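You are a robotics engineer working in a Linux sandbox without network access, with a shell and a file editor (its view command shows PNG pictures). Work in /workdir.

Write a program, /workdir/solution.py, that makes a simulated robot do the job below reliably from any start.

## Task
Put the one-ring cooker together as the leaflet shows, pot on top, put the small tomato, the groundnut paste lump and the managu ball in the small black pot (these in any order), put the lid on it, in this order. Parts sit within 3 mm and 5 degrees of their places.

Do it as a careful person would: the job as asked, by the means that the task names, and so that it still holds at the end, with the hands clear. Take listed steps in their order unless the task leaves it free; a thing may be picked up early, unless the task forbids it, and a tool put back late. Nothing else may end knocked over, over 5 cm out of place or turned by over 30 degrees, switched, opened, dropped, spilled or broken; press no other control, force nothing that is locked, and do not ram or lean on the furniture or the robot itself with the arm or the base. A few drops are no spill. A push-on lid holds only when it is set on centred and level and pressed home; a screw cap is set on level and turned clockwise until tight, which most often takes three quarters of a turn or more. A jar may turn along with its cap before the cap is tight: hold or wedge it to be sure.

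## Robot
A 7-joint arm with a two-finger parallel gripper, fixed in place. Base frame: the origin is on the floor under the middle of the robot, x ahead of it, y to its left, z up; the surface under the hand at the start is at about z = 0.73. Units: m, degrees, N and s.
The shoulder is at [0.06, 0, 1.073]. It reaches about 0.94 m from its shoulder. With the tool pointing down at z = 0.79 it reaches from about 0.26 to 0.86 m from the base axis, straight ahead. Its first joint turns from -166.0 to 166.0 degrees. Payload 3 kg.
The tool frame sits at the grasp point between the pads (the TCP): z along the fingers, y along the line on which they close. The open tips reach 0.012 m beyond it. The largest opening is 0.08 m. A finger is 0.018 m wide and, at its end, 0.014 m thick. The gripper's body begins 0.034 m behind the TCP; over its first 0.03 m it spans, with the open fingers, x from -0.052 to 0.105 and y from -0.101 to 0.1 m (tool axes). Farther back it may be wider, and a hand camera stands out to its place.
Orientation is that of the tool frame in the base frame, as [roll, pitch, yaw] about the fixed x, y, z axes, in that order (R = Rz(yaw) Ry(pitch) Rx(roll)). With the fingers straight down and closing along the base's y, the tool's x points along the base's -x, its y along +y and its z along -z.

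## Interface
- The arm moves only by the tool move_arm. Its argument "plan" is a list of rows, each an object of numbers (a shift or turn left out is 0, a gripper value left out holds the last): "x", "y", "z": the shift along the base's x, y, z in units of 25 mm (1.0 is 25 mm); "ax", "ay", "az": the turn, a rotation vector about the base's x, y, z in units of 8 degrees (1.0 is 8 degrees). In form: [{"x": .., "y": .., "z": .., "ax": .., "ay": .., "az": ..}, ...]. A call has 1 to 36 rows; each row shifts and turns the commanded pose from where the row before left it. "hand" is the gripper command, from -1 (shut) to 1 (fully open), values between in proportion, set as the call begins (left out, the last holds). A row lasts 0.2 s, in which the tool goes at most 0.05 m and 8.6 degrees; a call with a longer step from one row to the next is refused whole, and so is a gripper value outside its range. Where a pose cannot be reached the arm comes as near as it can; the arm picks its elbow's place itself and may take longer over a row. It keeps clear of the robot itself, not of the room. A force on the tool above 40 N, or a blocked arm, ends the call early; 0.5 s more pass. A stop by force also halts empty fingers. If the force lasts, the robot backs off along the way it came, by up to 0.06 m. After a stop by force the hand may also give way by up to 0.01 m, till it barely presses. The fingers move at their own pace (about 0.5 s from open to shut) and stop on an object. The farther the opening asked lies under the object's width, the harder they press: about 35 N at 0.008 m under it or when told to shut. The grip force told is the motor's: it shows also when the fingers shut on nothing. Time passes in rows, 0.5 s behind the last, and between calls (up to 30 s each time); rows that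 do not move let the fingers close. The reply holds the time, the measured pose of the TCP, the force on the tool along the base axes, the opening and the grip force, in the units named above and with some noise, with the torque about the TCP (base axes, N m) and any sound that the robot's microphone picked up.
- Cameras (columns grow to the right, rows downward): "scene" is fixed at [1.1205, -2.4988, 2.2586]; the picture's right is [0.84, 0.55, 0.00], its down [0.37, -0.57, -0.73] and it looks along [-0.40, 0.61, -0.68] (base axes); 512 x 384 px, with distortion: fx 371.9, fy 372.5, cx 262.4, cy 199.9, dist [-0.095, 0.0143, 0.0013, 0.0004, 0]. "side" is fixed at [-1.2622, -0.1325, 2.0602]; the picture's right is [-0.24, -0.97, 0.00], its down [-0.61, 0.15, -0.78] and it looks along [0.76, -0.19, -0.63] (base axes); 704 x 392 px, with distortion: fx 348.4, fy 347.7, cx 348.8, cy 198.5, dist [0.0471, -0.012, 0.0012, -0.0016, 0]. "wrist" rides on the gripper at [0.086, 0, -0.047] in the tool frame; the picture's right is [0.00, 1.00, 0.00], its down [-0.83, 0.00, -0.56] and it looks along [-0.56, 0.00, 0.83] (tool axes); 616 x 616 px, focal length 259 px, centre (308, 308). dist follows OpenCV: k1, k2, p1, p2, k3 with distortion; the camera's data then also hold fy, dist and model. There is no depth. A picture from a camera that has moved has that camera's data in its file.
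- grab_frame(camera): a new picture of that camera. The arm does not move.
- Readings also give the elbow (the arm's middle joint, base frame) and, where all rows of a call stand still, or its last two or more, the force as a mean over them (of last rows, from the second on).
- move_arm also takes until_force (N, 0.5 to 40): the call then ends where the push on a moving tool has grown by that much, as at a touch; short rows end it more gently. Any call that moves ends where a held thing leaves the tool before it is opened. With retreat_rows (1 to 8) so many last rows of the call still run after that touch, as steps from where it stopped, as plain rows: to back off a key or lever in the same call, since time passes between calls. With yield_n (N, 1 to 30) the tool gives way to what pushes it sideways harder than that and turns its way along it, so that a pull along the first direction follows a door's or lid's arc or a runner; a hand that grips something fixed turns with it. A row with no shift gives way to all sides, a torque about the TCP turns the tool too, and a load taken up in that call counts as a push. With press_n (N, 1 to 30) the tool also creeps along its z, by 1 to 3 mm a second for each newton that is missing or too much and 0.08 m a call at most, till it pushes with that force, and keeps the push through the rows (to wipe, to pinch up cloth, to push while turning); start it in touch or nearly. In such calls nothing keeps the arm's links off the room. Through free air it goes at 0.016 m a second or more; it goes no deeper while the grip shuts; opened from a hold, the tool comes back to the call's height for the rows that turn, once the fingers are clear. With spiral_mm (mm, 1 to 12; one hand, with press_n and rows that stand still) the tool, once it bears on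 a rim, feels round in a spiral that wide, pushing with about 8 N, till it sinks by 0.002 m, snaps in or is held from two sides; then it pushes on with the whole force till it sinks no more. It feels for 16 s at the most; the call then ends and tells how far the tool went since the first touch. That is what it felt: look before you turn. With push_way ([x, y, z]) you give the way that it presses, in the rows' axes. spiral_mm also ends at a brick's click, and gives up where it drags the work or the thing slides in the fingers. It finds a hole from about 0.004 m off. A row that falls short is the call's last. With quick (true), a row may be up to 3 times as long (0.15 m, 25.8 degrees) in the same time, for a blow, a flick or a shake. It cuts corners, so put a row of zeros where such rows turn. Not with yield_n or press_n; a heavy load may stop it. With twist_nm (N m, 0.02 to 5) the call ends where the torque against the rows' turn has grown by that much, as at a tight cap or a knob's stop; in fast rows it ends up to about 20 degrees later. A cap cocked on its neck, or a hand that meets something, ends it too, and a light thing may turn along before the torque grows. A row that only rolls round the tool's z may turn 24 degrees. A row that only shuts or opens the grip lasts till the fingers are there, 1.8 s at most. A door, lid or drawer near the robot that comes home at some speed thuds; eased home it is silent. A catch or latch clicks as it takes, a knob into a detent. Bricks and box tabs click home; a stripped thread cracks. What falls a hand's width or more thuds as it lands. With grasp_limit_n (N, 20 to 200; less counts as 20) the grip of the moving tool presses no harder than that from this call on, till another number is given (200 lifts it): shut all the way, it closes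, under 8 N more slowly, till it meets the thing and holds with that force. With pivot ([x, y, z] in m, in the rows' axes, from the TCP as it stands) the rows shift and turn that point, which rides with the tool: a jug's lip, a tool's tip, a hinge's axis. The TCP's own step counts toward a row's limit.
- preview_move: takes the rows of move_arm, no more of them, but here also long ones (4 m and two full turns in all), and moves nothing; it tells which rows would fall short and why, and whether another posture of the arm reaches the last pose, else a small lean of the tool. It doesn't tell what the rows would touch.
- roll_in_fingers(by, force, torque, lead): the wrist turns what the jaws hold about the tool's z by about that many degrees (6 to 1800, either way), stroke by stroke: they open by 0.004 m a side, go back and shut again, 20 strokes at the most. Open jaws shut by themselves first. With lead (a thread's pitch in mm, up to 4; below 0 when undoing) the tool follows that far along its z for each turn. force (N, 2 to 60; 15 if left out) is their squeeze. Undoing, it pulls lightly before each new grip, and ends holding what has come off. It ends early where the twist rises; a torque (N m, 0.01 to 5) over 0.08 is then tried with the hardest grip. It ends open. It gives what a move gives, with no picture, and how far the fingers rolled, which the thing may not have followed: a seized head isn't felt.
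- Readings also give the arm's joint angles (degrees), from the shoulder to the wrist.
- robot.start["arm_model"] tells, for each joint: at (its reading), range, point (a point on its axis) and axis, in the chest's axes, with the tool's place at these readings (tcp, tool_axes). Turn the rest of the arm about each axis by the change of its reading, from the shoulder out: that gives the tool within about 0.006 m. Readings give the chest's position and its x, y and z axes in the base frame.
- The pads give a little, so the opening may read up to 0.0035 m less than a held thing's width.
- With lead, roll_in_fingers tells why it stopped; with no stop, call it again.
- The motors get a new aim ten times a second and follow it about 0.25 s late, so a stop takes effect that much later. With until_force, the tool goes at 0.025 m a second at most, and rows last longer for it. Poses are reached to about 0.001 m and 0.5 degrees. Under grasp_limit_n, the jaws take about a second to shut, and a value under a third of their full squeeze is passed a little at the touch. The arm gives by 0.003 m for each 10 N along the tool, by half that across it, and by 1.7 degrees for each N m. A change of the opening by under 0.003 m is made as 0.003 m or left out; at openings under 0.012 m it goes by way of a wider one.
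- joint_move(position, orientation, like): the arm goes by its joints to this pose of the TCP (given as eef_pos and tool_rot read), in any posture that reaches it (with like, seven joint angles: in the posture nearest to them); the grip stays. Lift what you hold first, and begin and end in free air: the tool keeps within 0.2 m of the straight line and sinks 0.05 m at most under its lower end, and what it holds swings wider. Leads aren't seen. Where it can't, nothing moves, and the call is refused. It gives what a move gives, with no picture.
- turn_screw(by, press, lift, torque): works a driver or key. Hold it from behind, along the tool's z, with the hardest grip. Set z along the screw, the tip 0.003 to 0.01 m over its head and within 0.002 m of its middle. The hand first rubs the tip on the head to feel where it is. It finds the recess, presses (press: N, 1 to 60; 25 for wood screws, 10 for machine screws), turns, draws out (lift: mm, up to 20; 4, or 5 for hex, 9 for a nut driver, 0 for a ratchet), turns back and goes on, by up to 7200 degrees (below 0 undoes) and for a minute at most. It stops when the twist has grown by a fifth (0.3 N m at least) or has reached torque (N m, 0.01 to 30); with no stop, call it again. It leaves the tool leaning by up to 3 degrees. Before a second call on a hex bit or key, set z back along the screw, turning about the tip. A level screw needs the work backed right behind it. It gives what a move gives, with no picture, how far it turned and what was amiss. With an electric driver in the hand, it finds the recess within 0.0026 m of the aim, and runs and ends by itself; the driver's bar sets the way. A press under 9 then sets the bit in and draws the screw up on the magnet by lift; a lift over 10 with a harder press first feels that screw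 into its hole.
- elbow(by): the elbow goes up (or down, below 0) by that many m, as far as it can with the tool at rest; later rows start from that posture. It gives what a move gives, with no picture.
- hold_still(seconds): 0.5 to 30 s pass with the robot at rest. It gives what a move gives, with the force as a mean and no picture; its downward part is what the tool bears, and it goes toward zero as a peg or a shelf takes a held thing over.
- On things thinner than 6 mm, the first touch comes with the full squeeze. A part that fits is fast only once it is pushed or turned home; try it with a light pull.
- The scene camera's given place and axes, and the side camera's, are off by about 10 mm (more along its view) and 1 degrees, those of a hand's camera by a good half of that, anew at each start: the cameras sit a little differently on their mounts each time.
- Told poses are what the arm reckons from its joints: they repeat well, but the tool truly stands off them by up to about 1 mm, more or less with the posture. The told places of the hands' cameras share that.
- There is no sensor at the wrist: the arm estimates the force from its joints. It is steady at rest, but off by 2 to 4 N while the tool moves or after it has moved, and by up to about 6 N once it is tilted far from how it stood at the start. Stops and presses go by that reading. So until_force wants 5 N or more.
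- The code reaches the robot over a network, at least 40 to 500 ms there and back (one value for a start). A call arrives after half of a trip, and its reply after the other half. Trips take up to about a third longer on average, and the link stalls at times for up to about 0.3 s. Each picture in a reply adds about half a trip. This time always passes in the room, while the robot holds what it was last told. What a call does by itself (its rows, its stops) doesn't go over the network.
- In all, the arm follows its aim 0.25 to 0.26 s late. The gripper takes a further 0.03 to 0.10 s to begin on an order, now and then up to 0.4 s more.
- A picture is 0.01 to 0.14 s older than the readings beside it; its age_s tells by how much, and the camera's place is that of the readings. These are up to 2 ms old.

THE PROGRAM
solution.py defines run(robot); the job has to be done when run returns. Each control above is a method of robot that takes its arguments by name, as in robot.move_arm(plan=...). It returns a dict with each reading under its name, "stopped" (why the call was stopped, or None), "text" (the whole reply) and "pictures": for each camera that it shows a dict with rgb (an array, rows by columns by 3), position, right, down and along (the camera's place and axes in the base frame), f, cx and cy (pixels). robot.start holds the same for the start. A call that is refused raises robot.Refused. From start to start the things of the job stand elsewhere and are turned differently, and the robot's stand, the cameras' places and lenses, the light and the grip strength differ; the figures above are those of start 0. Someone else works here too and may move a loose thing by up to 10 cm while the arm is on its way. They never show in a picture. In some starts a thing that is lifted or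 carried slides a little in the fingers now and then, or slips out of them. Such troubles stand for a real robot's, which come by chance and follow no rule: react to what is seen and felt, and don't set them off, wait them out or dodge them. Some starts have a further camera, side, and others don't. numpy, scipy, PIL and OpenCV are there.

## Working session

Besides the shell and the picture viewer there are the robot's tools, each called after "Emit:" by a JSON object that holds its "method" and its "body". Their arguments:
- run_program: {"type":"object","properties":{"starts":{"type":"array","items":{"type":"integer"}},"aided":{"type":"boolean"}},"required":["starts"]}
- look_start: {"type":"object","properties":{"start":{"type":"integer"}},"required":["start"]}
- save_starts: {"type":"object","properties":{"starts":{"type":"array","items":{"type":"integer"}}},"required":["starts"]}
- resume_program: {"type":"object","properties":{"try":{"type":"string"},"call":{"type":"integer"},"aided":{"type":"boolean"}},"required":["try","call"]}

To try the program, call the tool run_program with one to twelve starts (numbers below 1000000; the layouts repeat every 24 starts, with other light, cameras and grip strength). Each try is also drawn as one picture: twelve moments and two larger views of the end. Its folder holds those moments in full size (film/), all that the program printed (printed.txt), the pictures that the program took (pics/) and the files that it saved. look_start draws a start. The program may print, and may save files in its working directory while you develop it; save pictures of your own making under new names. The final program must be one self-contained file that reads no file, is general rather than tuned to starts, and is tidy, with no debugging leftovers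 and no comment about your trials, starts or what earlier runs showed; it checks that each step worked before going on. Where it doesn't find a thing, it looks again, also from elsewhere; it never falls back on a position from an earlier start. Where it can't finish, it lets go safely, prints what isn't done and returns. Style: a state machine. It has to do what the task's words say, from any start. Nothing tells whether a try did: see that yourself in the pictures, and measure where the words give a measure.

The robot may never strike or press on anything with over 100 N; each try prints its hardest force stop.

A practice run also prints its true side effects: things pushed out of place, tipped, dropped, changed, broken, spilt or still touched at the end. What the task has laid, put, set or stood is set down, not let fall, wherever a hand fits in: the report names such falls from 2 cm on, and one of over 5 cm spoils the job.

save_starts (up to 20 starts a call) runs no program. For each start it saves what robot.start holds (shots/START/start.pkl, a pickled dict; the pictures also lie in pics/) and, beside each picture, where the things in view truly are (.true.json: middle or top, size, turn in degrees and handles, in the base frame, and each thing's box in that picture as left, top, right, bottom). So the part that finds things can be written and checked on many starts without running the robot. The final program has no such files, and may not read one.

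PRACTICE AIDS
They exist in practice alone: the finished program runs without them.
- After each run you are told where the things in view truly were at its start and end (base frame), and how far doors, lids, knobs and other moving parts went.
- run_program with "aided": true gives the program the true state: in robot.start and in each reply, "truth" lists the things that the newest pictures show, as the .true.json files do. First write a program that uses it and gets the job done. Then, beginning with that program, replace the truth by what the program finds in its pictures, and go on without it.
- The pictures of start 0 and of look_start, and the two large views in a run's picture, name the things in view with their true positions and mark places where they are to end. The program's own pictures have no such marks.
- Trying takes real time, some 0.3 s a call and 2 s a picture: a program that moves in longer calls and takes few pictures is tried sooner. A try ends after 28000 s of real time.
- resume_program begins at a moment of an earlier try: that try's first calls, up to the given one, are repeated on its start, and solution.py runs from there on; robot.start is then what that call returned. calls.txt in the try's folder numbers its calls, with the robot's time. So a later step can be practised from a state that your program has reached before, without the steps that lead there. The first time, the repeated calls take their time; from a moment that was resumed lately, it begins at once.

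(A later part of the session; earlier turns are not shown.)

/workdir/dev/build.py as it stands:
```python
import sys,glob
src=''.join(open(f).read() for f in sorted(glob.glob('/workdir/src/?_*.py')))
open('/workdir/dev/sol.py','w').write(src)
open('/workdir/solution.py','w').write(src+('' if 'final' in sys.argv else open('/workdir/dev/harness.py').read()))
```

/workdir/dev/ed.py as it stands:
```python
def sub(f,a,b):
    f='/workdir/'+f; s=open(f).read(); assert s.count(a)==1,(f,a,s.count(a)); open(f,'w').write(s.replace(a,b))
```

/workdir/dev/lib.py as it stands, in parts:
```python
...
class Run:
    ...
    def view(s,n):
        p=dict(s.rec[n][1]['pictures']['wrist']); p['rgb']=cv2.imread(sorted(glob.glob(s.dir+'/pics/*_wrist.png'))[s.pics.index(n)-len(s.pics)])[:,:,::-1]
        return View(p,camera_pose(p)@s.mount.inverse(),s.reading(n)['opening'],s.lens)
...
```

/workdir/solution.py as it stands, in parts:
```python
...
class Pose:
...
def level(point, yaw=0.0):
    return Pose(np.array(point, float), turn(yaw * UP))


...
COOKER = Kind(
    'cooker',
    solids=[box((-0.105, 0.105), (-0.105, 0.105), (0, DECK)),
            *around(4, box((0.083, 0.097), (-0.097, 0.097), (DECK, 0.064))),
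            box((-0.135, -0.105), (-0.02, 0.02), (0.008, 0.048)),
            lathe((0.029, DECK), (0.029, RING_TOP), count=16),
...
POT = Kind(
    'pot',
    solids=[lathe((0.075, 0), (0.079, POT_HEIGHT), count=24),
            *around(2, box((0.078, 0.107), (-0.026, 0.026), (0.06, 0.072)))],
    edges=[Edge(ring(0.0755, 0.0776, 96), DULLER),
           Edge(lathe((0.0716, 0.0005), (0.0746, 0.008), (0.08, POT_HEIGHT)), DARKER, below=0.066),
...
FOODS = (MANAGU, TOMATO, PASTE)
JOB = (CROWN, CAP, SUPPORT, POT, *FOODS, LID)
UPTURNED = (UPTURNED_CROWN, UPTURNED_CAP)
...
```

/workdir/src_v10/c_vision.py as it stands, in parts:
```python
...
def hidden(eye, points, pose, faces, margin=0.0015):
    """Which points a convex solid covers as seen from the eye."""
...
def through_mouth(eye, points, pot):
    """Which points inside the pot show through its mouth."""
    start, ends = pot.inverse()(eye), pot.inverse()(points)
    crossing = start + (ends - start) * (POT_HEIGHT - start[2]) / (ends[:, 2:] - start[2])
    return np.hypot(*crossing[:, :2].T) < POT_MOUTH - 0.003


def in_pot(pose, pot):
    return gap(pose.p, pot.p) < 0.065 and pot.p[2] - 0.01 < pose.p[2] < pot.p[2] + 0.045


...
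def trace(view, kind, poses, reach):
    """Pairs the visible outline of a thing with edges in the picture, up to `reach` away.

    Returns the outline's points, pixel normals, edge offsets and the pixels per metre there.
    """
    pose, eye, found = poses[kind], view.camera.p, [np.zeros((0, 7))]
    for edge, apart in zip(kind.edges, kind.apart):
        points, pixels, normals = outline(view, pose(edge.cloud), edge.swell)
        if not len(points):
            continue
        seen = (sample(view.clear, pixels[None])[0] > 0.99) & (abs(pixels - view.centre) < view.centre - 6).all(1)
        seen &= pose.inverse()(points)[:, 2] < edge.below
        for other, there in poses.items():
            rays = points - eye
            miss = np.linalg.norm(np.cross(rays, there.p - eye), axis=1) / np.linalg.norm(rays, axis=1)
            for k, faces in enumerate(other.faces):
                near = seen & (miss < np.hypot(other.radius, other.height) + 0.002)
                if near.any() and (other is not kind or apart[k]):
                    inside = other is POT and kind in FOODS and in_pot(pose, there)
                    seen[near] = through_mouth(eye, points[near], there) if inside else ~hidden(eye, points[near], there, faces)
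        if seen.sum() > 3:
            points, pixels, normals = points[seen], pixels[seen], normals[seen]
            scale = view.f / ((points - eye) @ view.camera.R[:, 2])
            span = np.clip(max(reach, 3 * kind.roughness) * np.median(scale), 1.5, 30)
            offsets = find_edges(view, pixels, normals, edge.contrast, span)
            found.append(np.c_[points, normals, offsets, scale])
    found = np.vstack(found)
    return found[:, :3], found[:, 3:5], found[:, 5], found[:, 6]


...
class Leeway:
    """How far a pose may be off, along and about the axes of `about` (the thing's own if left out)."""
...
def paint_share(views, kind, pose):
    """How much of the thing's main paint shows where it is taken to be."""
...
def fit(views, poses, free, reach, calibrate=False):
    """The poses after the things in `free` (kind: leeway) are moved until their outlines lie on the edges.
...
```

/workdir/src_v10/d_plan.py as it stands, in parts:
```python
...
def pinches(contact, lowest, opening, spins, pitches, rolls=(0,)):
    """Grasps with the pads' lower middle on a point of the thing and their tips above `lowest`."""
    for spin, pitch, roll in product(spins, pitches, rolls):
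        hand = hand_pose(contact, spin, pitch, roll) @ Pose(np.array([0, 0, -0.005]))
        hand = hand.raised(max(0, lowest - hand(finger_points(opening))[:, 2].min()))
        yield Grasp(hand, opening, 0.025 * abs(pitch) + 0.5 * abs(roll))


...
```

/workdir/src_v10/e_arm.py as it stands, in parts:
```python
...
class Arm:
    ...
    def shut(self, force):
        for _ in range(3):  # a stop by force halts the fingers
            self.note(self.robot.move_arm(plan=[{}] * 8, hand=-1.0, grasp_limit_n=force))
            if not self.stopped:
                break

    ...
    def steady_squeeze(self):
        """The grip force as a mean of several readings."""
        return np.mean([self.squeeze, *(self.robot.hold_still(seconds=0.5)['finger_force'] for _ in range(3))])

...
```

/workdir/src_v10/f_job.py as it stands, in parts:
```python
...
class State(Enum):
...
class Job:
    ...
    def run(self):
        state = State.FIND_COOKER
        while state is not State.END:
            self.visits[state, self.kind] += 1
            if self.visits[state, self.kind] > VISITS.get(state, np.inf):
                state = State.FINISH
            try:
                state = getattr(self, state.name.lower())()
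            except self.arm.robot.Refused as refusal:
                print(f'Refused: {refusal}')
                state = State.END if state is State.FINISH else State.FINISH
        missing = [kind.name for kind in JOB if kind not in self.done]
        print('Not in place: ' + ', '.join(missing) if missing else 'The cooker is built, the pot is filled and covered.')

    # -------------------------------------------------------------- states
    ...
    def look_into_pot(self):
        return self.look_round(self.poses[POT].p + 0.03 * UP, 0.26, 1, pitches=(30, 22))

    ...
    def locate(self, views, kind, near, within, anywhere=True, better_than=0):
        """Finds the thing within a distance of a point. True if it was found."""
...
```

Emit:
{"method": "run_program", "body": {"starts": [191,192,193,194,195,196,197,198,199,220,221,222], "aided": true}}

```text
start 191: the program ran to its end; ended at 565 s after 321 calls; force stops 0; side effects: none; picture: runs/108_start191/film.png
truly, at the start (base frame, m): burner crown middle [0.49, 0.382, 0.74], turned 150.0 degrees; little burner cap middle [0.515, 0.73, 0.737], turned 157.0 degrees; square pan support middle [0.353, 0.611, 0.753], turned -39.0 degrees; small black pot middle [0.613, 0.118, 0.769], turned 101.0 degrees; small tomato middle [0.266, 0.431, 0.757], turned 71.0 degrees; pot top [0.613, 0.118, 0.734], turned 101.0 degrees; groundnut paste lump middle [0.39, 0.33, 0.755], turned -39.0 degrees; managu ball middle [0.328, 0.381, 0.758], turned -39.0 degrees; steel pot lid middle [0.788, 0.313, 0.75], turned -61.0 degrees; prep board middle [0.329, 0.38, 0.734], turned -39.0 degrees; one-ring cooker middle [0.614, 0.515, 0.769], turned -45.0 degrees
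truly, at the end (base frame, m): burner crown middle [0.616, 0.517, 0.802], turned 150.0 degrees; little burner cap middle [0.616, 0.517, 0.813], turned 157.0 degrees; square pan support middle [0.615, 0.516, 0.811], turned -45.0 degrees; small black pot middle [0.616, 0.517, 0.873], turned 135.0 degrees; small tomato middle [0.649, 0.51, 0.857], turned 61.0 degrees; pot top [0.616, 0.517, 0.838], turned 135.0 degrees; groundnut paste lump middle [0.611, 0.552, 0.855], turned 65.0 degrees; managu ball middle [0.596, 0.494, 0.858], turned -89.0 degrees; steel pot lid middle [0.616, 0.517, 0.926], turned -61.0 degrees; prep board middle [0.329, 0.38, 0.734], turned -39.0 degrees
done 8 calls 321 {}

start 192: the program ran to its end; ended at 554 s after 284 calls; force stops 0; side effects: none; picture: runs/108_start192/film.png
truly, at the start (base frame, m): burner crown middle [0.475, 0.778, 0.74], turned -135.0 degrees; square pan support middle [0.329, 0.622, 0.753], turned -47.0 degrees; small black pot middle [0.599, 0.197, 0.769], turned -44.0 degrees; small tomato middle [0.39, 0.244, 0.757], turned -159.0 degrees; pot top [0.599, 0.197, 0.734], turned -44.0 degrees; groundnut paste lump middle [0.389, 0.404, 0.755], turned 91.0 degrees; managu ball middle [0.39, 0.323, 0.758], turned 91.0 degrees; steel pot lid middle [0.768, 0.343, 0.75], turned 123.0 degrees
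truly, at the end (base frame, m): burner crown middle [0.615, 0.517, 0.802], turned -150.0 degrees; square pan support middle [0.616, 0.516, 0.811], turned -45.0 degrees; small black pot middle [0.616, 0.516, 0.873], turned -45.0 degrees; small tomato middle [0.655, 0.516, 0.856], turned -160.0 degrees; pot top [0.616, 0.516, 0.838], turned -45.0 degrees; groundnut paste lump middle [0.605, 0.545, 0.855], turned -159.0 degrees; managu ball middle [0.602, 0.49, 0.858], turned 101.0 degrees; steel pot lid middle [0.616, 0.516, 0.926], turned 123.0 degrees; prep board middle [0.389, 0.324, 0.734], turned 91.0 degrees
done 8 calls 284 {'APPROACH:burner cap': 2, 'SEARCH:burner cap': 1}

start 193: the program ran to its end; ended at 591 s after 324 calls; force stops 0; side effects: none; picture: runs/108_start193/film.png
truly, at the start (base frame, m): burner crown middle [0.719, -0.408, 0.74], turned 33.0 degrees; little burner cap middle [0.66, -0.331, 0.737], turned -33.0 degrees; square pan support middle [0.555, -0.189, 0.753], turned 32.0 degrees; small black pot middle [0.164, -0.497, 0.769], turned -82.0 degrees; small tomato middle [0.354, -0.218, 0.757], turned 54.0 degrees; groundnut paste lump middle [0.443, -0.351, 0.755], turned -56.0 degrees; managu ball middle [0.398, -0.284, 0.758], turned -56.0 degrees; steel pot lid middle [0.417, -0.687, 0.75], turned -124.0 degrees; prep board middle [0.399, -0.284, 0.734], turned -56.0 degrees
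truly, at the end (base frame, m): square pan support middle [0.55, -0.51, 0.811], turned 45.0 degrees; small black pot middle [0.552, -0.511, 0.873], turned -135.0 degrees; small tomato middle [0.571, -0.491, 0.856], turned 105.0 degrees; pot top [0.552, -0.511, 0.838], turned -135.0 degrees; groundnut paste lump middle [0.518, -0.498, 0.855], turned -15.0 degrees; managu ball middle [0.546, -0.54, 0.858], turned -56.0 degrees; steel pot lid middle [0.552, -0.511, 0.926], turned -123.0 degrees; prep board middle [0.399, -0.284, 0.734], turned -56.0 degrees; one-ring cooker middle [0.55, -0.508, 0.769], turned -135.0 degrees
done 8 calls 324 {'APPROACH:pot': 2, 'CARRY:pot': 2, 'VERIFY:pot': 2}

start 194: the program ran to its end; ended at 666 s after 363 calls; force stops 0; side effects: none; picture: runs/108_start194/film.png
truly, at the start (base frame, m): burner crown middle [0.784, 0.22, 0.74], turned 37.0 degrees; little burner cap middle [0.877, 0.307, 0.737], turned -13.0 degrees; square pan support middle [0.61, 0.265, 0.753], turned 0.0 degrees; small black pot middle [0.589, -0.257, 0.769], turned -176.0 degrees; small tomato middle [0.556, 0.122, 0.757], turned 25.0 degrees; pot top [0.589, -0.257, 0.734], turned -176.0 degrees; groundnut paste lump middle [0.571, -0.037, 0.755], turned -85.0 degrees; managu ball middle [0.563, 0.043, 0.758], turned -85.0 degrees; steel pot lid middle [0.805, -0.252, 0.75], turned -90.0 degrees; prep board middle [0.563, 0.042, 0.734], turned -85.0 degrees; one-ring cooker middle [0.748, -0.02, 0.769], turned -90.0 degrees
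truly, at the end (base frame, m): burner crown middle [0.751, -0.019, 0.802], turned 29.0 degrees; little burner cap middle [0.751, -0.019, 0.813], turned -145.0 degrees; square pan support middle [0.75, -0.02, 0.811], turned 0.0 degrees; small black pot middle [0.75, -0.02, 0.873], turned -89.0 degrees; small tomato middle [0.767, -0.049, 0.857], turned -39.0 degrees; pot top [0.75, -0.02, 0.838], turned -89.0 degrees; groundnut paste lump middle [0.714, -0.02, 0.855], turned -87.0 degrees; managu ball middle [0.77, 0.005, 0.858], turned 6.0 degrees; steel pot lid middle [0.75, -0.02, 0.926], turned -90.0 degrees; prep board middle [0.563, 0.042, 0.734], turned -85.0 degrees; one-ring cooker middle [0.748, -0.02, 0.769], turned -90.0 degrees
done 8 calls 363 {'CARRY:pot': 2, 'RECOVER:pot': 1}

start 195: the program ran to its end; ended at 642 s after 333 calls; force stops 0; side effects: none; picture: runs/108_start195/film.png
truly, at the start (base frame, m): burner crown middle [0.825, 0.255, 0.74], turned 168.0 degrees; little burner cap middle [0.728, 0.209, 0.737], turned -28.0 degrees; square pan support middle [0.539, 0.245, 0.753], turned 12.0 degrees; small black pot middle [0.536, -0.255, 0.769], turned -173.0 degrees; small tomato middle [0.56, -0.091, 0.757], turned -73.0 degrees; groundnut paste lump middle [0.4, -0.082, 0.755], turned 177.0 degrees; managu ball middle [0.481, -0.086, 0.758], turned 177.0 degrees; steel pot lid middle [0.771, -0.287, 0.75], turned -91.0 degrees; prep board middle [0.48, -0.087, 0.734], turned 177.0 degrees; upper burr middle [0.565, 0.415, 0.74], turned -90.0 degrees; one-ring cooker middle [0.748, -0.02, 0.769], turned -90.0 degrees
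truly, at the end (base frame, m): burner crown middle [0.749, -0.02, 0.802], turned -139.0 degrees; little burner cap middle [0.749, -0.02, 0.813], turned -58.0 degrees; square pan support middle [0.75, -0.02, 0.811], turned 0.0 degrees; small black pot middle [0.75, -0.02, 0.873], turned -90.0 degrees; small tomato middle [0.725, -0.044, 0.857], turned -34.0 degrees; pot top [0.75, -0.02, 0.838], turned -90.0 degrees; groundnut paste lump middle [0.738, 0.014, 0.855], turned 107.0 degrees; managu ball middle [0.779, -0.03, 0.858], turned 156.0 degrees; steel pot lid middle [0.75, -0.02, 0.926], turned -92.0 degrees; prep board middle [0.48, -0.087, 0.734], turned 177.0 degrees; one-ring cooker middle [0.748, -0.02, 0.769], turned -90.0 degrees
done 8 calls 333 {}

start 196: the program ran to its end; ended at 575 s after 330 calls; force stops 0; side effects: none; picture: runs/108_start196/film.png
truly, at the start (base frame, m): burner crown middle [0.743, 0.192, 0.74], turned -141.0 degrees; little burner cap middle [0.85, 0.332, 0.737], turned 179.0 degrees; square pan support middle [0.547, 0.286, 0.753], turned -106.0 degrees; small black pot middle [0.536, -0.216, 0.769], turned -89.0 degrees; small tomato middle [0.41, 0.076, 0.757], turned 110.0 degrees; pot top [0.536, -0.216, 0.734], turned -89.0 degrees; groundnut paste lump middle [0.57, 0.074, 0.755], turned 0.0 degrees; managu ball middle [0.489, 0.075, 0.758], turned 0.0 degrees; steel pot lid middle [0.777, -0.199, 0.75], turned -93.0 degrees
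truly, at the end (base frame, m): burner crown middle [0.75, 0.031, 0.802], turned -120.0 degrees; little burner cap middle [0.751, 0.031, 0.813], turned 116.0 degrees; square pan support middle [0.75, 0.03, 0.811], turned -90.0 degrees; small black pot middle [0.75, 0.031, 0.873], turned -90.0 degrees; small tomato middle [0.754, 0.055, 0.857], turned -166.0 degrees; pot top [0.75, 0.031, 0.838], turned -90.0 degrees; groundnut paste lump middle [0.784, 0.017, 0.855], turned -8.0 degrees; managu ball middle [0.732, 0.009, 0.858], turned 49.0 degrees; steel pot lid middle [0.75, 0.03, 0.926], turned -93.0 degrees; prep board middle [0.49, 0.075, 0.734], turned 0.0 degrees; one-ring cooker middle [0.748, 0.03, 0.769], turned -90.0 degrees
done 8 calls 330 {'APPROACH:burner cap': 2, 'CARRY:burner cap': 2, 'RECOVER:burner cap': 1}

start 197: the program ran to its end; ended at 601 s after 307 calls; force stops 0; side effects: none; picture: runs/108_start197/film.png
truly, at the start (base frame, m): burner crown middle [0.681, 0.159, 0.74], turned -111.0 degrees; little burner cap middle [0.866, 0.328, 0.737], turned 13.0 degrees; square pan support middle [0.537, 0.166, 0.753], turned 0.0 degrees; small black pot middle [0.633, -0.277, 0.769], turned 69.0 degrees; small tomato middle [0.413, -0.047, 0.757], turned 99.0 degrees; groundnut paste lump middle [0.57, -0.079, 0.755], turned -11.0 degrees; managu ball middle [0.491, -0.063, 0.758], turned -11.0 degrees; steel pot lid middle [0.848, -0.296, 0.75], turned -88.0 degrees; upper burr middle [0.615, 0.415, 0.74], turned -90.0 degrees; prep board middle [0.492, -0.063, 0.734], turned -11.0 degrees; crank grip middle [0.705, 0.39, 0.758], turned -90.0 degrees; lower burr middle [0.615, 0.505, 0.737], turned -90.0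 degrees
truly, at the end (base frame, m): burner crown middle [0.8, -0.021, 0.802], turned -15.0 degrees; little burner cap middle [0.801, -0.022, 0.813], turned -32.0 degrees; square pan support middle [0.801, -0.019, 0.811], turned 0.0 degrees; small black pot middle [0.801, -0.02, 0.873], turned 90.0 degrees; small tomato middle [0.835, 0.004, 0.856], turned 138.0 degrees; pot top [0.801, -0.02, 0.838], turned 90.0 degrees; groundnut paste lump middle [0.812, -0.049, 0.855], turned -82.0 degrees; managu ball middle [0.771, -0.009, 0.858], turned 19.0 degrees; steel pot lid middle [0.801, -0.02, 0.926], turned -88.0 degrees; prep board middle [0.492, -0.063, 0.734], turned -11.0 degrees
done 8 calls 307 {}

start 198: the program ran to its end; ended at 594 s after 343 calls; force stops 0; side effects: none; picture: runs/108_start198/film.png
truly, at the start (base frame, m): burner crown middle [0.819, 0.282, 0.74], turned 24.0 degrees; little burner cap middle [0.769, 0.394, 0.737], turned -77.0 degrees; square pan support middle [0.46, 0.319, 0.753], turned 60.0 degrees; small black pot middle [0.516, -0.2, 0.769], turned 133.0 degrees; small tomato middle [0.434, 0.122, 0.757], turned 70.0 degrees; pot top [0.516, -0.2, 0.734], turned 133.0 degrees; groundnut paste lump middle [0.555, 0.018, 0.755], turned -40.0 degrees; managu ball middle [0.494, 0.071, 0.758], turned -40.0 degrees; steel pot lid middle [0.757, -0.181, 0.75], turned 84.0 degrees; upper burr middle [0.565, 0.515, 0.74], turned -90.0 degrees; crank grip middle [0.655, 0.49, 0.758], turned -90.0 degrees; prep board middle [0.495, 0.07, 0.734], turned -40.0 degrees; spacer collar middle [0.655, 0.555, 0.745], turned -90.0 degrees; spindle cap middle [0.73, 0.482, 0.74], turned -90.0 degrees;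 lower burr middle [0.565, 0.605, 0.737], turned -90.0 degrees
truly, at the end (base frame, m): burner crown middle [0.75, 0.081, 0.802], turned 31.0 degrees; little burner cap middle [0.75, 0.081, 0.813], turned -77.0 degrees; square pan support middle [0.749, 0.079, 0.811], turned 90.0 degrees; small black pot middle [0.749, 0.08, 0.873], turned 90.0 degrees; small tomato middle [0.722, 0.054, 0.856], turned 110.0 degrees; pot top [0.749, 0.08, 0.838], turned 90.0 degrees; groundnut paste lump middle [0.74, 0.101, 0.855], turned -115.0 degrees; managu ball middle [0.777, 0.069, 0.858], turned -10.0 degrees; steel pot lid middle [0.749, 0.08, 0.926], turned 84.0 degrees; prep board middle [0.495, 0.07, 0.734], turned -40.0 degrees; one-ring cooker middle [0.748, 0.08, 0.769], turned -90.0 degrees
done 8 calls 343 {}

start 199: the program ran to its end; ended at 545 s after 299 calls; force stops 0; side effects: none; picture: runs/108_start199/film.png
truly, at the start (base frame, m): burner crown middle [0.826, 0.159, 0.74], turned -28.0 degrees; little burner cap middle [0.815, 0.338, 0.737], turned 144.0 degrees; square pan support middle [0.565, 0.234, 0.753], turned -117.0 degrees; small black pot middle [0.492, -0.28, 0.769], turned -98.0 degrees; small tomato middle [0.577, 0.07, 0.757], turned 20.0 degrees; groundnut paste lump middle [0.576, -0.09, 0.755], turned -90.0 degrees; managu ball middle [0.577, -0.009, 0.758], turned -90.0 degrees; steel pot lid middle [0.786, -0.295, 0.75], turned -77.0 degrees; prep board middle [0.577, -0.01, 0.734], turned -90.0 degrees
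truly, at the end (base frame, m): burner crown middle [0.75, -0.019, 0.802], turned -30.0 degrees; little burner cap middle [0.75, -0.019, 0.813], turned 158.0 degrees; square pan support middle [0.75, -0.019, 0.811], turned -90.0 degrees; small black pot middle [0.75, -0.018, 0.873], turned -90.0 degrees; small tomato middle [0.717, -0.006, 0.857], turned 20.0 degrees; pot top [0.75, -0.018, 0.838], turned -90.0 degrees; groundnut paste lump middle [0.749, -0.053, 0.855], turned -11.0 degrees; managu ball middle [0.774, -0.004, 0.858], turned -80.0 degrees; steel pot lid middle [0.75, -0.018, 0.926], turned -81.0 degrees; prep board middle [0.577, -0.01, 0.734], turned -90.0 degrees; one-ring cooker middle [0.748, -0.02, 0.769], turned -90.0 degrees
done 8 calls 299 {'APPROACH:burner crown': 3, 'NUDGE:burner crown': 1}

start 220: the program ran to its end; ended at 642 s after 329 calls; force stops 0; side effects: none; picture: runs/108_start220/film.png
truly, at the start (base frame, m): burner crown middle [0.743, 0.192, 0.74], turned -141.0 degrees; little burner cap middle [0.85, 0.332, 0.737], turned 179.0 degrees; square pan support middle [0.547, 0.286, 0.753], turned -106.0 degrees; small black pot middle [0.536, -0.216, 0.769], turned -89.0 degrees; small tomato middle [0.41, 0.076, 0.757], turned 110.0 degrees; pot top [0.536, -0.216, 0.734], turned -89.0 degrees; groundnut paste lump middle [0.57, 0.074, 0.755], turned 0.0 degrees; managu ball middle [0.489, 0.075, 0.758], turned 0.0 degrees; steel pot lid middle [0.777, -0.199, 0.75], turned -93.0 degrees; upper burr middle [0.565, 0.465, 0.74], turned -90.0 degrees; prep board middle [0.49, 0.075, 0.734], turned 0.0 degrees; crank grip middle [0.655, 0.44, 0.758], turned -90.0 degrees; lower burr middle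 [0.565, 0.555, 0.737], turned -90.0 degrees; spacer collar middle [0.655, 0.505, 0.745], turned -90.0 degrees; spindle cap middle [0.73, 0.432, 0.74], turned -90.0 degrees; feed worm middle [0.655, 0.568, 0.747], turned -90.0 degrees
truly, at the end (base frame, m): burner crown middle [0.75, 0.03, 0.802], turned -119.0 degrees; little burner cap middle [0.75, 0.029, 0.813], turned 150.0 degrees; square pan support middle [0.75, 0.03, 0.811], turned -90.0 degrees; small black pot middle [0.75, 0.03, 0.873], turned -90.0 degrees; small tomato middle [0.758, 0.0, 0.856], turned -150.0 degrees; pot top [0.75, 0.03, 0.838], turned -90.0 degrees; groundnut paste lump middle [0.778, 0.053, 0.855], turned 50.0 degrees; managu ball middle [0.72, 0.041, 0.858], turned -10.0 degrees; steel pot lid middle [0.75, 0.03, 0.926], turned -95.0 degrees; prep board middle [0.49, 0.075, 0.734], turned 0.0 degrees; one-ring cooker middle [0.748, 0.03, 0.769], turned -90.0 degrees
done 8 calls 329 {}

start 221: the program ran to its end; ended at 537 s after 307 calls; force stops 0; side effects: none; picture: runs/108_start221/film.png
truly, at the start (base frame, m): burner crown middle [0.681, 0.159, 0.74], turned -111.0 degrees; little burner cap middle [0.866, 0.328, 0.737], turned 13.0 degrees; square pan support middle [0.537, 0.166, 0.753], turned 0.0 degrees; small black pot middle [0.633, -0.277, 0.769], turned 69.0 degrees; small tomato middle [0.413, -0.047, 0.757], turned 99.0 degrees; pot top [0.633, -0.277, 0.734], turned 69.0 degrees; groundnut paste lump middle [0.57, -0.079, 0.755], turned -11.0 degrees; managu ball middle [0.491, -0.063, 0.758], turned -11.0 degrees; steel pot lid middle [0.848, -0.296, 0.75], turned -88.0 degrees
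truly, at the end (base frame, m): burner crown middle [0.8, -0.02, 0.802], turned -136.0 degrees; little burner cap middle [0.8, -0.019, 0.813], turned -32.0 degrees; square pan support middle [0.8, -0.02, 0.811], turned 0.0 degrees; small black pot middle [0.801, -0.019, 0.873], turned 90.0 degrees; small tomato middle [0.807, -0.058, 0.856], turned 72.0 degrees; pot top [0.801, -0.019, 0.838], turned 90.0 degrees; groundnut paste lump middle [0.832, -0.002, 0.855], turned 19.0 degrees; managu ball middle [0.774, -0.005, 0.858], turned 8.0 degrees; steel pot lid middle [0.801, -0.019, 0.926], turned -88.0 degrees; prep board middle [0.492, -0.063, 0.734], turned -11.0 degrees
done 8 calls 307 {}

start 222: the program ran to its end; ended at 714 s after 336 calls; force stops 0; side effects: none; picture: runs/108_start222/film.png
truly, at the start (base frame, m): burner crown middle [0.819, 0.282, 0.74], turned 24.0 degrees; little burner cap middle [0.769, 0.394, 0.737], turned -77.0 degrees; square pan support middle [0.46, 0.319, 0.753], turned 60.0 degrees; small black pot middle [0.516, -0.2, 0.769], turned 133.0 degrees; small tomato middle [0.434, 0.122, 0.757], turned 70.0 degrees; groundnut paste lump middle [0.555, 0.018, 0.755], turned -40.0 degrees; managu ball middle [0.494, 0.071, 0.758], turned -40.0 degrees; steel pot lid middle [0.757, -0.181, 0.75], turned 84.0 degrees; prep board middle [0.495, 0.07, 0.734], turned -40.0 degrees; upper burr middle [0.565, 0.515, 0.74], turned -90.0 degrees; crank grip middle [0.655, 0.49, 0.758], turned -90.0 degrees
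truly, at the end (base frame, m): burner crown middle [0.75, 0.08, 0.802], turned 31.0 degrees; little burner cap middle [0.75, 0.08, 0.813], turned -92.0 degrees; square pan support middle [0.75, 0.08, 0.811], turned 90.0 degrees; small black pot middle [0.751, 0.082, 0.873], turned 88.0 degrees; small tomato middle [0.72, 0.069, 0.856], turned 90.0 degrees; pot top [0.751, 0.082, 0.838], turned 88.0 degrees; groundnut paste lump middle [0.768, 0.126, 0.86], turned 26.0 degrees; managu ball middle [0.775, 0.062, 0.858], turned -30.0 degrees; steel pot lid middle [0.751, 0.082, 0.926], turned 83.0 degrees; prep board middle [0.495, 0.07, 0.734], turned -40.0 degrees; one-ring cooker middle [0.748, 0.08, 0.769], turned -90.0 degrees
done 8 calls 336 {'APPROACH:pan support': 2, 'CARRY:pan support': 2, 'RECOVER:pan support': 1, 'SEARCH:pan support': 1, 'CARRY:pot': 2, 'RECOVER:pot': 1, 'APPROACH:groundnut paste': 2, 'SEARCH:groundnut paste': 1}
```

```bash
cd /workdir && grep -n "pot\b\|pot " runs/108_start222/log.txt | grep -v PIC | cut -c1-190 | head -60
```

```text
24:   locate pot True [0.5164, -0.2005, 0.73] y132.6 t0.0 0.89/813 c0.83 err[0.4, -0.5, -0.0] dy-0.4 tt0
36:    pot [0.5163, -0.2007, 0.73] y132.6 t0.0 err[0.3, -0.7, -0.0] dy-0.4 tt0
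190:== choose pot -> APPROACH cpu0.0
194:   track pot True [0.5158, -0.2004, 0.73] y132.7 t0.0 0.93/284 c0.83 err[-0.2, -0.4, -0.0] dy-0.3 tt0
197:   track pot True [0.5159, -0.2002, 0.73] y132.8 t0.0 0.92/193 c0.91 err[-0.1, -0.2, -0.0] dy-0.2 tt0
198:== approach pot -> GRASP cpu0.5
203:== grasp pot -> CARRY cpu0.0
206:== carry pot -> LINE_UP cpu0.1
211:== line_up pot -> RECOVER cpu1.0
219:== recover pot -> CARRY cpu1.4
222:== carry pot -> LINE_UP cpu0.1
227:== line_up pot -> SET_DOWN cpu1.2
233:== set_down pot -> VERIFY cpu0.0
240:   track pot True [0.7512, 0.0814, 0.834] y87.9 t0.0 0.81/600 c0.91 err[0.2, -0.6, 0.0] dy-0.1 tt0
241:   seated pot True [ 0.8  1.1 -0. ] [0.7512, 0.0814, 0.834] y87.9 t0.0
242:== verify pot -> CHOOSE cpu1.3
304:   measure pot [0.7517, 0.0811, 0.834] y87.4 t0.0 0.72/227 c0.35 err[0.7, -0.9, -0.0] dy-0.6 tt0
315:   measure pot [0.7506, 0.0813, 0.834] y88.0 t0.0 0.98/330 c0.81 err[-0.4, -0.7, -0.0] dy-0.0 tt0
317:   seated pot True [ 0.2  1.2 -0. ] [0.7506, 0.0813, 0.834] y88.0 t0.0
373:   measure pot [0.7512, 0.0814, 0.834] y88.0 t0.0 1.00/128 c0.73 err[0.2, -0.6, -0.0] dy-0.0 tt0
379:   measure pot [0.7512, 0.0812, 0.834] y88.0 t0.0 0.78/85 c0.73 err[0.2, -0.8, 0.0] dy-0.0 tt0
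386:   measure pot [0.7512, 0.0812, 0.834] y87.9 t0.0 0.77/227 c0.29 err[0.2, -0.8, -0.0] dy-0.1 tt0
400:   measure pot [0.7509, 0.0818, 0.834] y88.0 t0.0 0.98/332 c0.74 err[-0.1, -0.2, -0.0] dy-0.0 tt0
403:   seated pot True [ 0.3  1.6 -0. ] [0.7509, 0.0818, 0.834] y88.0 t0.0
475:   measure pot [0.7512, 0.0809, 0.834] y88.0 t0.0 1.00/332 c0.64 err[0.2, -1.1, -0.0] dy-0.0 tt0
479:   seated pot True [ 0.6  0.8 -0. ] [0.7512, 0.0809, 0.834] y88.0 t0.0
503:   measure pot [0.7512, 0.0809, 0.834] y88.0 t0.0 0.00/0 c0.15 err[0.2, -1.1, -0.0] dy-0.0 tt0
515:   measure pot [0.7513, 0.0812, 0.834] y87.9 t0.0 0.65/177 c0.12 err[0.3, -0.8, -0.0] dy-0.1 tt0
523:The cooker is built, the pot is filled and covered.
```

```bash
cd /workdir && grep -n "pot\b\|pot \|cooker\|support" runs/108_start193/log.txt | grep -v PIC | cut -c1-190 | head -80
```

```text
4:== find_cooker  -> SURVEY cpu0.7
23:   locate pan support True [0.555, -0.1908, 0.73] y31.5 t0.0 0.93/1372 c0.86 err[0.0, -1.8, -0.0] dy-0.5 tt0
24:   locate pot True [0.1635, -0.4978, 0.73] y97.6 t0.0 0.89/762 c0.81 err[-0.5, -0.8, -0.0] dy-0.4 tt0
32:    cooker [0.5509, -0.5107, 0.73] y-45.1 t0.0 err[-0.5, -1.2, 0.0] dy-0.1 tt0
35:    pan support [0.5549, -0.1906, 0.73] y31.4 t0.0 err[-0.1, -1.6, -0.0] dy-0.6 tt0
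36:    pot [0.1633, -0.4978, 0.73] y97.6 t0.0 err[-0.7, -0.8, -0.0] dy-0.4 tt0
60:   measure cooker [0.5513, -0.5099, 0.73] y-45.2 t0.0 0.63/296 c0.66 err[-0.2, -0.5, 0.0] dy-0.2 tt0
64:   measure cooker [0.5514, -0.5097, 0.73] y-45.1 t0.0 0.70/312 c0.63 err[0.0, -0.3, 0.0] dy-0.1 tt0
76:   measure cooker [0.5511, -0.5106, 0.73] y-45.1 t0.0 0.97/666 c0.78 err[-0.3, -1.2, 0.0] dy-0.1 tt0
116:== choose pan support -> APPROACH cpu0.0
120:   track pan support True [0.5555, -0.1904, 0.73] y31.5 t0.0 0.94/651 c0.94 err[0.5, -1.4, -0.0] dy-0.5 tt0
123:   track pan support True [0.5554, -0.1905, 0.73] y31.5 t0.0 0.95/505 c0.98 err[0.4, -1.5, -0.0] dy-0.5 tt0
124:== approach pan support -> GRASP cpu0.8
128:== grasp pan support -> CARRY cpu0.0
132:== carry pan support -> LINE_UP cpu0.1
135:   measure cooker [0.5512, -0.5106, 0.73] y-45.1 t0.0 0.96/279 c0.63 err[-0.2, -1.2, 0.0] dy-0.1 tt0
136:== line_up pan support -> SET_DOWN cpu0.7
143:== set_down pan support -> VERIFY cpu0.0
148:   measure cooker [0.5512, -0.5106, 0.73] y-45.1 t0.0 0.87/564 c0.64 err[-0.3, -1.2, 0.0] dy-0.1 tt0
149:   track pan support True [0.5505, -0.5109, 0.788] y45.0 t0.0 0.81/505 c0.93 err[-0.5, -0.9, 0.0] dy0.0 tt0
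150:   seated pan support True [-0.7 -0.3 -0. ] [0.5505, -0.5109, 0.788] y45.0 t0.0
151:== verify pan support -> CHOOSE cpu1.2
152:== choose pot -> APPROACH cpu0.0
156:   track pot True [0.1634, -0.4978, 0.73] y97.8 t0.0 0.93/301 c0.74 err[-0.6, -0.8, -0.0] dy-0.2 tt0
159:   track pot True [0.1622, -0.4981, 0.73] y98.7 t0.0 0.80/188 c0.87 err[-1.8, -1.1, -0.0] dy0.7 tt0
160:== approach pot -> GRASP cpu0.7
164:== grasp pot -> CARRY cpu0.0
167:== carry pot -> LINE_UP cpu0.1
170:   measure cooker [0.5511, -0.5106, 0.73] y-45.1 t0.0 0.98/147 c0.31 err[-0.3, -1.2, 0.0] dy-0.1 tt0
171:   measure pan support [0.5504, -0.5109, 0.788] y45.0 t0.0 0.00/0 c0.94 err[-0.6, -0.9, 0.0] dy0.0 tt0
175:   measure cooker [0.5511, -0.5105, 0.73] y-45.1 t0.0 0.80/142 c0.32 err[-0.3, -1.1, 0.0] dy-0.1 tt0
176:   measure pan support [0.5504, -0.5108, 0.788] y45.0 t0.0 0.00/0 c0.90 err[-0.6, -0.8, 0.0] dy0.0 tt0
177:== line_up pot -> SET_DOWN cpu2.7
184:== set_down pot -> VERIFY cpu0.0
189:   measure cooker [0.5511, -0.5106, 0.73] y-45.1 t0.0 0.83/243 c0.43 err[-0.3, -1.1, 0.0] dy-0.1 tt0
190:   measure pan support [0.5509, -0.5111, 0.788] y45.2 t0.0 0.75/143 c0.89 err[-0.1, -1.1, 0.0] dy0.2 tt0
191:   track pot True [0.5495, -0.5097, 0.834] y45.8 t0.0 0.82/602 c0.91 err[-0.5, -1.7, 0.0] dy-0.2 tt0
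192:   seated pot False [-1.5  1.1  0. ] [0.5495, -0.5097, 0.834] y45.8 t0.0
193:== verify pot -> APPROACH cpu1.2
197:   track pot True [0.5495, -0.5096, 0.834] y45.6 t0.0 0.92/298 c0.89 err[-0.5, -1.6, 0.0] dy-0.4 tt0
200:   track pot True [0.5492, -0.5095, 0.834] y45.8 t0.0 0.89/194 c0.85 err[-0.8, -1.5, 0.0] dy-0.2 tt0
201:== approach pot -> GRASP cpu0.6
205:== grasp pot -> CARRY cpu0.0
208:== carry pot -> LINE_UP cpu0.0
211:   measure cooker [0.5513, -0.5108, 0.73] y-45.1 t0.0 0.83/154 c0.28 err[-0.1, -1.4, 0.0] dy-0.1 tt0
212:   measure pan support [0.5511, -0.5113, 0.788] y45.1 t0.0 0.00/0 c0.91 err[1.1, -1.3, 0.0] dy0.1 tt0
216:   measure cooker [0.5514, -0.5109, 0.73] y-45.1 t0.0 0.97/153 c0.28 err[-0.0, -1.5, 0.0] dy-0.1 tt0
217:   measure pan support [0.5512, -0.5114, 0.788] y45.1 t0.0 0.00/0 c0.94 err[1.2, -1.4, 0.0] dy0.1 tt0
218:== line_up pot -> SET_DOWN cpu2.3
226:== set_down pot -> VERIFY cpu0.0
231:   measure cooker [0.5514, -0.5108, 0.73] y-45.1 t0.0 0.97/251 c0.39 err[-0.0, -1.4, 0.0] dy-0.1 tt0
232:   measure pan support [0.5508, -0.5112, 0.788] y45.2 t0.0 0.77/115 c0.86 err[0.8, -1.2, 0.0] dy0.2 tt0
233:   track pot True [0.5516, -0.5119, 0.834] y44.5 t0.0 0.82/565 c0.91 err[-0.4, -0.9, 0.0] dy-0.5 tt0
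234:   seated pot True [ 0.5 -0.9  0. ] [0.5516, -0.5119, 0.834] y44.5 t0.0
235:== verify pot -> CHOOSE cpu1.1
277:   measure cooker [0.5514, -0.5108, 0.73] y-45.1 t0.0 0.98/165 c0.35 err[-0.0, -1.4, 0.0] dy-0.1 tt0
278:   measure pot [0.5514, -0.5118, 0.834] y44.5 t0.0 0.69/208 c0.45 err[-0.6, -0.8, 0.0] dy-0.5 tt0
288:   measure cooker [0.5514, -0.5108, 0.73] y-45.1 t0.0 1.00/58 c0.08 err[-0.0, -1.4, 0.0] dy-0.1 tt0
289:   measure pot [0.5514, -0.512, 0.834] y44.6 t0.0 1.00/321 c0.84 err[-0.6, -1.0, 0.0] dy-0.4 tt0
291:   seated pot True [ 0.3 -1.   0. ] [0.5514, -0.512, 0.834] y44.6 t0.0
340:   measure cooker [0.5514, -0.5108, 0.73] y-45.1 t0.0 0.00/0 c0.00 err[-0.0, -1.4, 0.0] dy-0.1 tt0
341:   measure pot [0.5509, -0.5122, 0.834] y44.9 t0.0 0.77/146 c0.72 err[-1.1, -1.2, 0.0] dy-0.1 tt0
346:   measure cooker [0.5514, -0.5108, 0.73] y-45.1 t0.0 0.00/0 c0.00 err[-0.0, -1.4, 0.0] dy-0.1 tt0
347:   measure pot [0.5512, -0.5124, 0.834] y44.9 t0.0 0.86/173 c0.66 err[-0.8, -1.4, 0.0] dy-0.1 tt0
352:   measure cooker [0.5514, -0.5108, 0.73] y-45.1 t0.0 0.00/0 c0.00 err[-0.0, -1.4, 0.0] dy-0.1 tt0
353:   measure pot [0.5511, -0.5122, 0.834] y45.0 t0.0 0.54/148 c0.74 err[-0.9, -1.2, 0.0] dy0.0 tt0
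366:   measure cooker [0.5513, -0.5108, 0.73] y-45.1 t0.0 1.00/59 c0.08 err[-0.1, -1.3, 0.0] dy-0.1 tt0
367:   measure pot [0.5515, -0.5118, 0.834] y44.6 t0.0 1.00/321 c0.75 err[-0.5, -0.8, 0.0] dy-0.4 tt0
370:   seated pot True [ 0.4 -0.8  0. ] [0.5515, -0.5118, 0.834] y44.6 t0.0
447:   measure cooker [0.5515, -0.5109, 0.73] y-45.1 t0.0 0.78/176 c0.41 err[0.1, -1.5, 0.0] dy-0.1 tt0
448:   measure pot [0.5518, -0.5121, 0.834] y44.7 t0.0 0.82/234 c0.36 err[-0.2, -1.1, 0.0] dy-0.3 tt0
453:   measure cooker [0.5514, -0.5108, 0.73] y-45.1 t0.0 0.99/189 c0.43 err[-0.0, -1.4, 0.0] dy-0.1 tt0
454:   measure pot [0.552, -0.512, 0.834] y44.7 t0.0 0.81/229 c0.39 err[-0.0, -1.0, 0.0] dy-0.3 tt0
464:   measure cooker [0.5513, -0.5108, 0.73] y-45.1 t0.0 1.00/59 c0.08 err[-0.1, -1.4, 0.0] dy-0.1 tt0
465:   measure pot [0.5515, -0.5118, 0.834] y44.6 t0.0 1.00/323 c0.69 err[-0.5, -0.8, 0.0] dy-0.4 tt0
469:   seated pot True [ 0.4 -0.8  0. ] [0.5515, -0.5118, 0.834] y44.6 t0.0
492:   measure pot [0.5515, -0.5118, 0.834] y44.8 t0.0 0.87/127 c0.21 err[-0.5, -0.8, 0.0] dy-0.2 tt0
504:   measure pot [0.5511, -0.512, 0.834] y44.6 t0.0 0.62/196 c0.11 err[-0.9, -1.0, 0.0] dy-0.4 tt0
512:The cooker is built, the pot is filled and covered.
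```

```bash
cd /workdir && awk 'length>120 {print FILENAME":"FNR": "length": "$0}' src/*.py; python3 dev/build.py final; python3 -m pyflakes solution.py 2>&1 | head; python3 - <<'E'
import ast,re
s=open('/workdir/solution.py').read(); t=ast.parse(s)
names=[n.name for n in ast.walk(t) if isinstance(n,(ast.FunctionDef,ast.ClassDef))]
names+=[x.id for n in t.body if isinstance(n,ast.Assign) for tt in n.targets for x in ast.walk(tt) if isinstance(x,ast.Name)]
for n in sorted(set(names)):
    if len(re.findall(r'\b'+n+r'\b',s,flags=re.I))<2: print('unused',n)
print(len(s.splitlines()))
E
```

```text
src/c_vision.py:158: 128:                     seen[near] = through_mouth(eye, points[near], there) if inside else ~hidden(eye, points[near], there, faces)
src/d_plan.py:36: 122:             near = cv2.distanceTransform(1 - patch, cv2.DIST_L2, 3) * self.sheet.cell < (0.05 if kind in FOODS else 0.025)
src/d_plan.py:256: 123:         steep, flat = (pinches((0, 0, middle), 0.0015, 0.074, spins, each, (-3, 0, 3)) for each in ((43, 50), pitches[:7]))
src/d_plan.py:267: 126:     """Poses of the shut hand, in a round thing's frame, with the fingertips on its top: in the middle or on the near side."""
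src/d_plan.py:332: 121:     """A disc beyond reach that the pan support is yet to draw by `drag`, and the place that the support goes back to."""
src/d_plan.py:338: 122:         """Poses of the hand with a corner of the support low behind the disc, or else with it at home: [(cost, pose)]."""
src/e_arm.py:15: 125:         self.told = Pose(np.array(reply['eef_pos']), Rotation.from_euler('xyz', reply['tool_rot'], degrees=True).as_matrix())
src/f_job.py:64: 122:         print('Not in place: ' + ', '.join(missing) if missing else 'The cooker is built, the pot is filled and covered.')
src/f_job.py:80: 124:                 poses = fit(views[-1:], {COOKER: facing_away}, {COOKER: Leeway((0.02, 0.02, 0.01), (1e-3, 1e-3, 5))}, 0.015)
src/f_job.py:127: 125:         if self.kind in FOODS and POT in self.done and self.locate(self.look_into_pot(), self.kind, self.poses[POT].p, 0.06):
src/f_job.py:499: 121:         if kind in FOODS and min(share, 2.5 * paint_share([view], kind, pose)) < 0.5 and self.arm.steady_squeeze() < 0.3:
src/f_job.py:615: 121:         self.arm.shut(20 if self.kind in UPTURNED else 100)  # a disc has to swivel between the pads as it is turned over
python3.13: No module named pyflakes
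unused __call__
unused __matmul__
1785
```

```bash
cd /workdir/dev && python3 - <<'E'
from ed import sub
sub('src/c_vision.py',"""                if near.any() and (other is not kind or apart[k]):
                    inside = other is POT and kind in FOODS and in_pot(pose, there)
                    seen[near] = through_mouth(eye, points[near], there) if inside else ~hidden(eye, points[near], there, faces)
""","""                if near.any() and other is POT and kind in FOODS and in_pot(pose, there):
                    seen[near] = through_mouth(eye, points[near], there)
                elif near.any() and (other is not kind or apart[k]):
                    seen[near] = ~hidden(eye, points[near], there, faces)
""")
sub('src/d_plan.py',"""            near = cv2.distanceTransform(1 - patch, cv2.DIST_L2, 3) * self.sheet.cell < (0.05 if kind in FOODS else 0.025)
""","""            distance = cv2.distanceTransform(1 - patch, cv2.DIST_L2, 3) * self.sheet.cell
            near = distance < (0.05 if kind in FOODS else 0.025)
""")
sub('src/d_plan.py',"""        steep, flat = (pinches((0, 0, middle), 0.0015, 0.074, spins, each, (-3, 0, 3)) for each in ((43, 50), pitches[:7]))
""","""        steep = pinches((0, 0, middle), 0.0015, 0.074, spins, (43, 50), (-3, 0, 3))
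        flat = pinches((0, 0, middle), 0.0015, 0.074, spins, pitches[:7], (-3, 0, 3))
""")
sub('src/d_plan.py','''"""Poses of the shut hand, in a round thing's frame, with the fingertips on its top: in the middle or on the near side."""''',
 '''"""Poses of the shut hand, in a round thing's frame, with the fingertips on the middle or near side of its top."""''')
sub('src/d_plan.py','''"""A disc beyond reach that the pan support is yet to draw by `drag`, and the place that the support goes back to."""''',
 '''"""A disc beyond reach that the pan support is yet to draw by `drag`, and where the support goes back to."""''')
sub('src/d_plan.py','''"""Poses of the hand with a corner of the support low behind the disc, or else with it at home: [(cost, pose)]."""''',
 '''"""Poses of the hand with the support's corner low behind the disc, or else with it home: [(cost, pose)]."""''')
sub('src/e_arm.py',"""        self.told = Pose(np.array(reply['eef_pos']), Rotation.from_euler('xyz', reply['tool_rot'], degrees=True).as_matrix())
""","""        rotation = Rotation.from_euler('xyz', reply['tool_rot'], degrees=True)
        self.told = Pose(np.array(reply['eef_pos']), rotation.as_matrix())
""")
sub('src/f_job.py',"""        missing = [kind.name for kind in JOB if kind not in self.done]
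        print('Not in place: ' + ', '.join(missing) if missing else 'The cooker is built, the pot is filled and covered.')
""","""        missing = ', '.join(kind.name for kind in JOB if kind not in self.done)
        print(f'Not in place: {missing}' if missing else 'The cooker is built, the pot is filled and covered.')
""")
sub('src/f_job.py',"""                poses = fit(views[-1:], {COOKER: facing_away}, {COOKER: Leeway((0.02, 0.02, 0.01), (1e-3, 1e-3, 5))}, 0.015)
""","""                leeway = Leeway((0.02, 0.02, 0.01), (1e-3, 1e-3, 5))
                poses = fit(views[-1:], {COOKER: facing_away}, {COOKER: leeway}, 0.015)
""")
sub('src/f_job.py',"""        if self.kind in FOODS and POT in self.done and self.locate(self.look_into_pot(), self.kind, self.poses[POT].p, 0.06):
            return State.APPROACH
""","""        if self.kind in FOODS and POT in self.done:
            if self.locate(self.look_into_pot(), self.kind, self.poses[POT].p, 0.06):
                return State.APPROACH
""")
sub('src/f_job.py',"""        if kind in FOODS and min(share, 2.5 * paint_share([view], kind, pose)) < 0.5 and self.arm.steady_squeeze() < 0.3:
            return False
""","""        unseen = kind in FOODS and (share < 0.5 or paint_share([view], kind, pose) < 0.2)
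        if unseen and self.arm.steady_squeeze() < 0.3:
            return False
""")
sub('src/f_job.py',"""        self.arm.shut(20 if self.kind in UPTURNED else 100)  # a disc has to swivel between the pads as it is turned over
""","""        self.arm.shut(20 if self.kind in UPTURNED else 100)  # a disc swivels between the pads as it is turned over
""")
E
cd .. ; awk 'length>120 {print FILENAME":"FNR": "length": "$0}' src/*.py; sed -n 296,322p src/f_job.py; python3 dev/build.py final; python3 -c "import solution"; grep -n "truth\|open(\|pickle\|debug\|trial\|start [0-9]" solution.py
```

```text
                return State.APPROACH
        self.done.append(kind)
        return State.CHOOSE

    def recover(self):
        """After a step that failed: backs off, and sees whether the thing is still held and the cooker still there."""
        self.arm.go(self.arm.tool.raised(0.04), pace=0.015)
        if self.grip is None:
            return State.APPROACH
        if not self.still_held(self.look()):
            return State.LOSS
        if self.visits[State.LINE_UP, self.kind] and not self.errand:
            views = self.look_round(self.poses[COOKER].p + DECK * UP, 0.33, 2, pitches=(0,))
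            if agreement(views, COOKER, self.poses)[0] < 0.75:
                self.track(views, COOKER)
        return State.CARRY

    def loss(self):
        """The thing has slipped out of the hand, and is sought from there."""
        self.grip, self.failed = None, []
        self.arm.set_opening(0.08)
        return State.SEARCH

    def finish(self):
        """Puts back what is still held and takes the hand clear."""
        if self.grip is not None:
            if self.travel(self.origin.raised(0.02), pace=0.025):
1616:        trials = ((0, steady, 0.002, 0), (0, slid, 0.006 + 0.08 * kind.radius, 0.12), (0.01, slid, 0.004, 0.14))
1617:        guesses = [(view.tool @ level([0, 0, out], twist) @ self.grip, *trial)
1618:                   for twist in ((0, -4, 4) if kind is POT else (0,)) for out, *trial in trials]
```

```bash
cd /workdir/dev && python3 - <<'E'
from ed import sub
sub('src/f_job.py',"""        trials = ((0, steady, 0.002, 0), (0, slid, 0.006 + 0.08 * kind.radius, 0.12), (0.01, slid, 0.004, 0.14))
        guesses = [(view.tool @ level([0, 0, out], twist) @ self.grip, *trial)
                   for twist in ((0, -4, 4) if kind is POT else (0,)) for out, *trial in trials]
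""","""        cases = ((0, steady, 0.002, 0), (0, slid, 0.006 + 0.08 * kind.radius, 0.12), (0.01, slid, 0.004, 0.14))
        guesses = [(view.tool @ level([0, 0, out], twist) @ self.grip, *case)
                   for twist in ((0, -4, 4) if kind is POT else (0,)) for out, *case in cases]
""")
sub('src/f_job.py',"""            except self.arm.robot.Refused as refusal:
                print(f'Refused: {refusal}')
""","""            except (self.arm.robot.Refused, ValueError, cv2.error) as trouble:
                print(f'Cannot go on from {state.name}: {trouble}')
""")
E
cd .. && rm -rf src_v10 && cp -r src src_v10 && python3 dev/build.py final && python3 -c "import solution" && md5sum solution.py && tail -5 solution.py
```

```text
f477ef0b36571d91a2c833ff6dbb0289  solution.py
    return np.vstack([kind.points, lattice((-1, 1), (-1, 1), 0, 0.25) * kind.radius * 0.7])


def run(robot):
    Job(robot).run()
```

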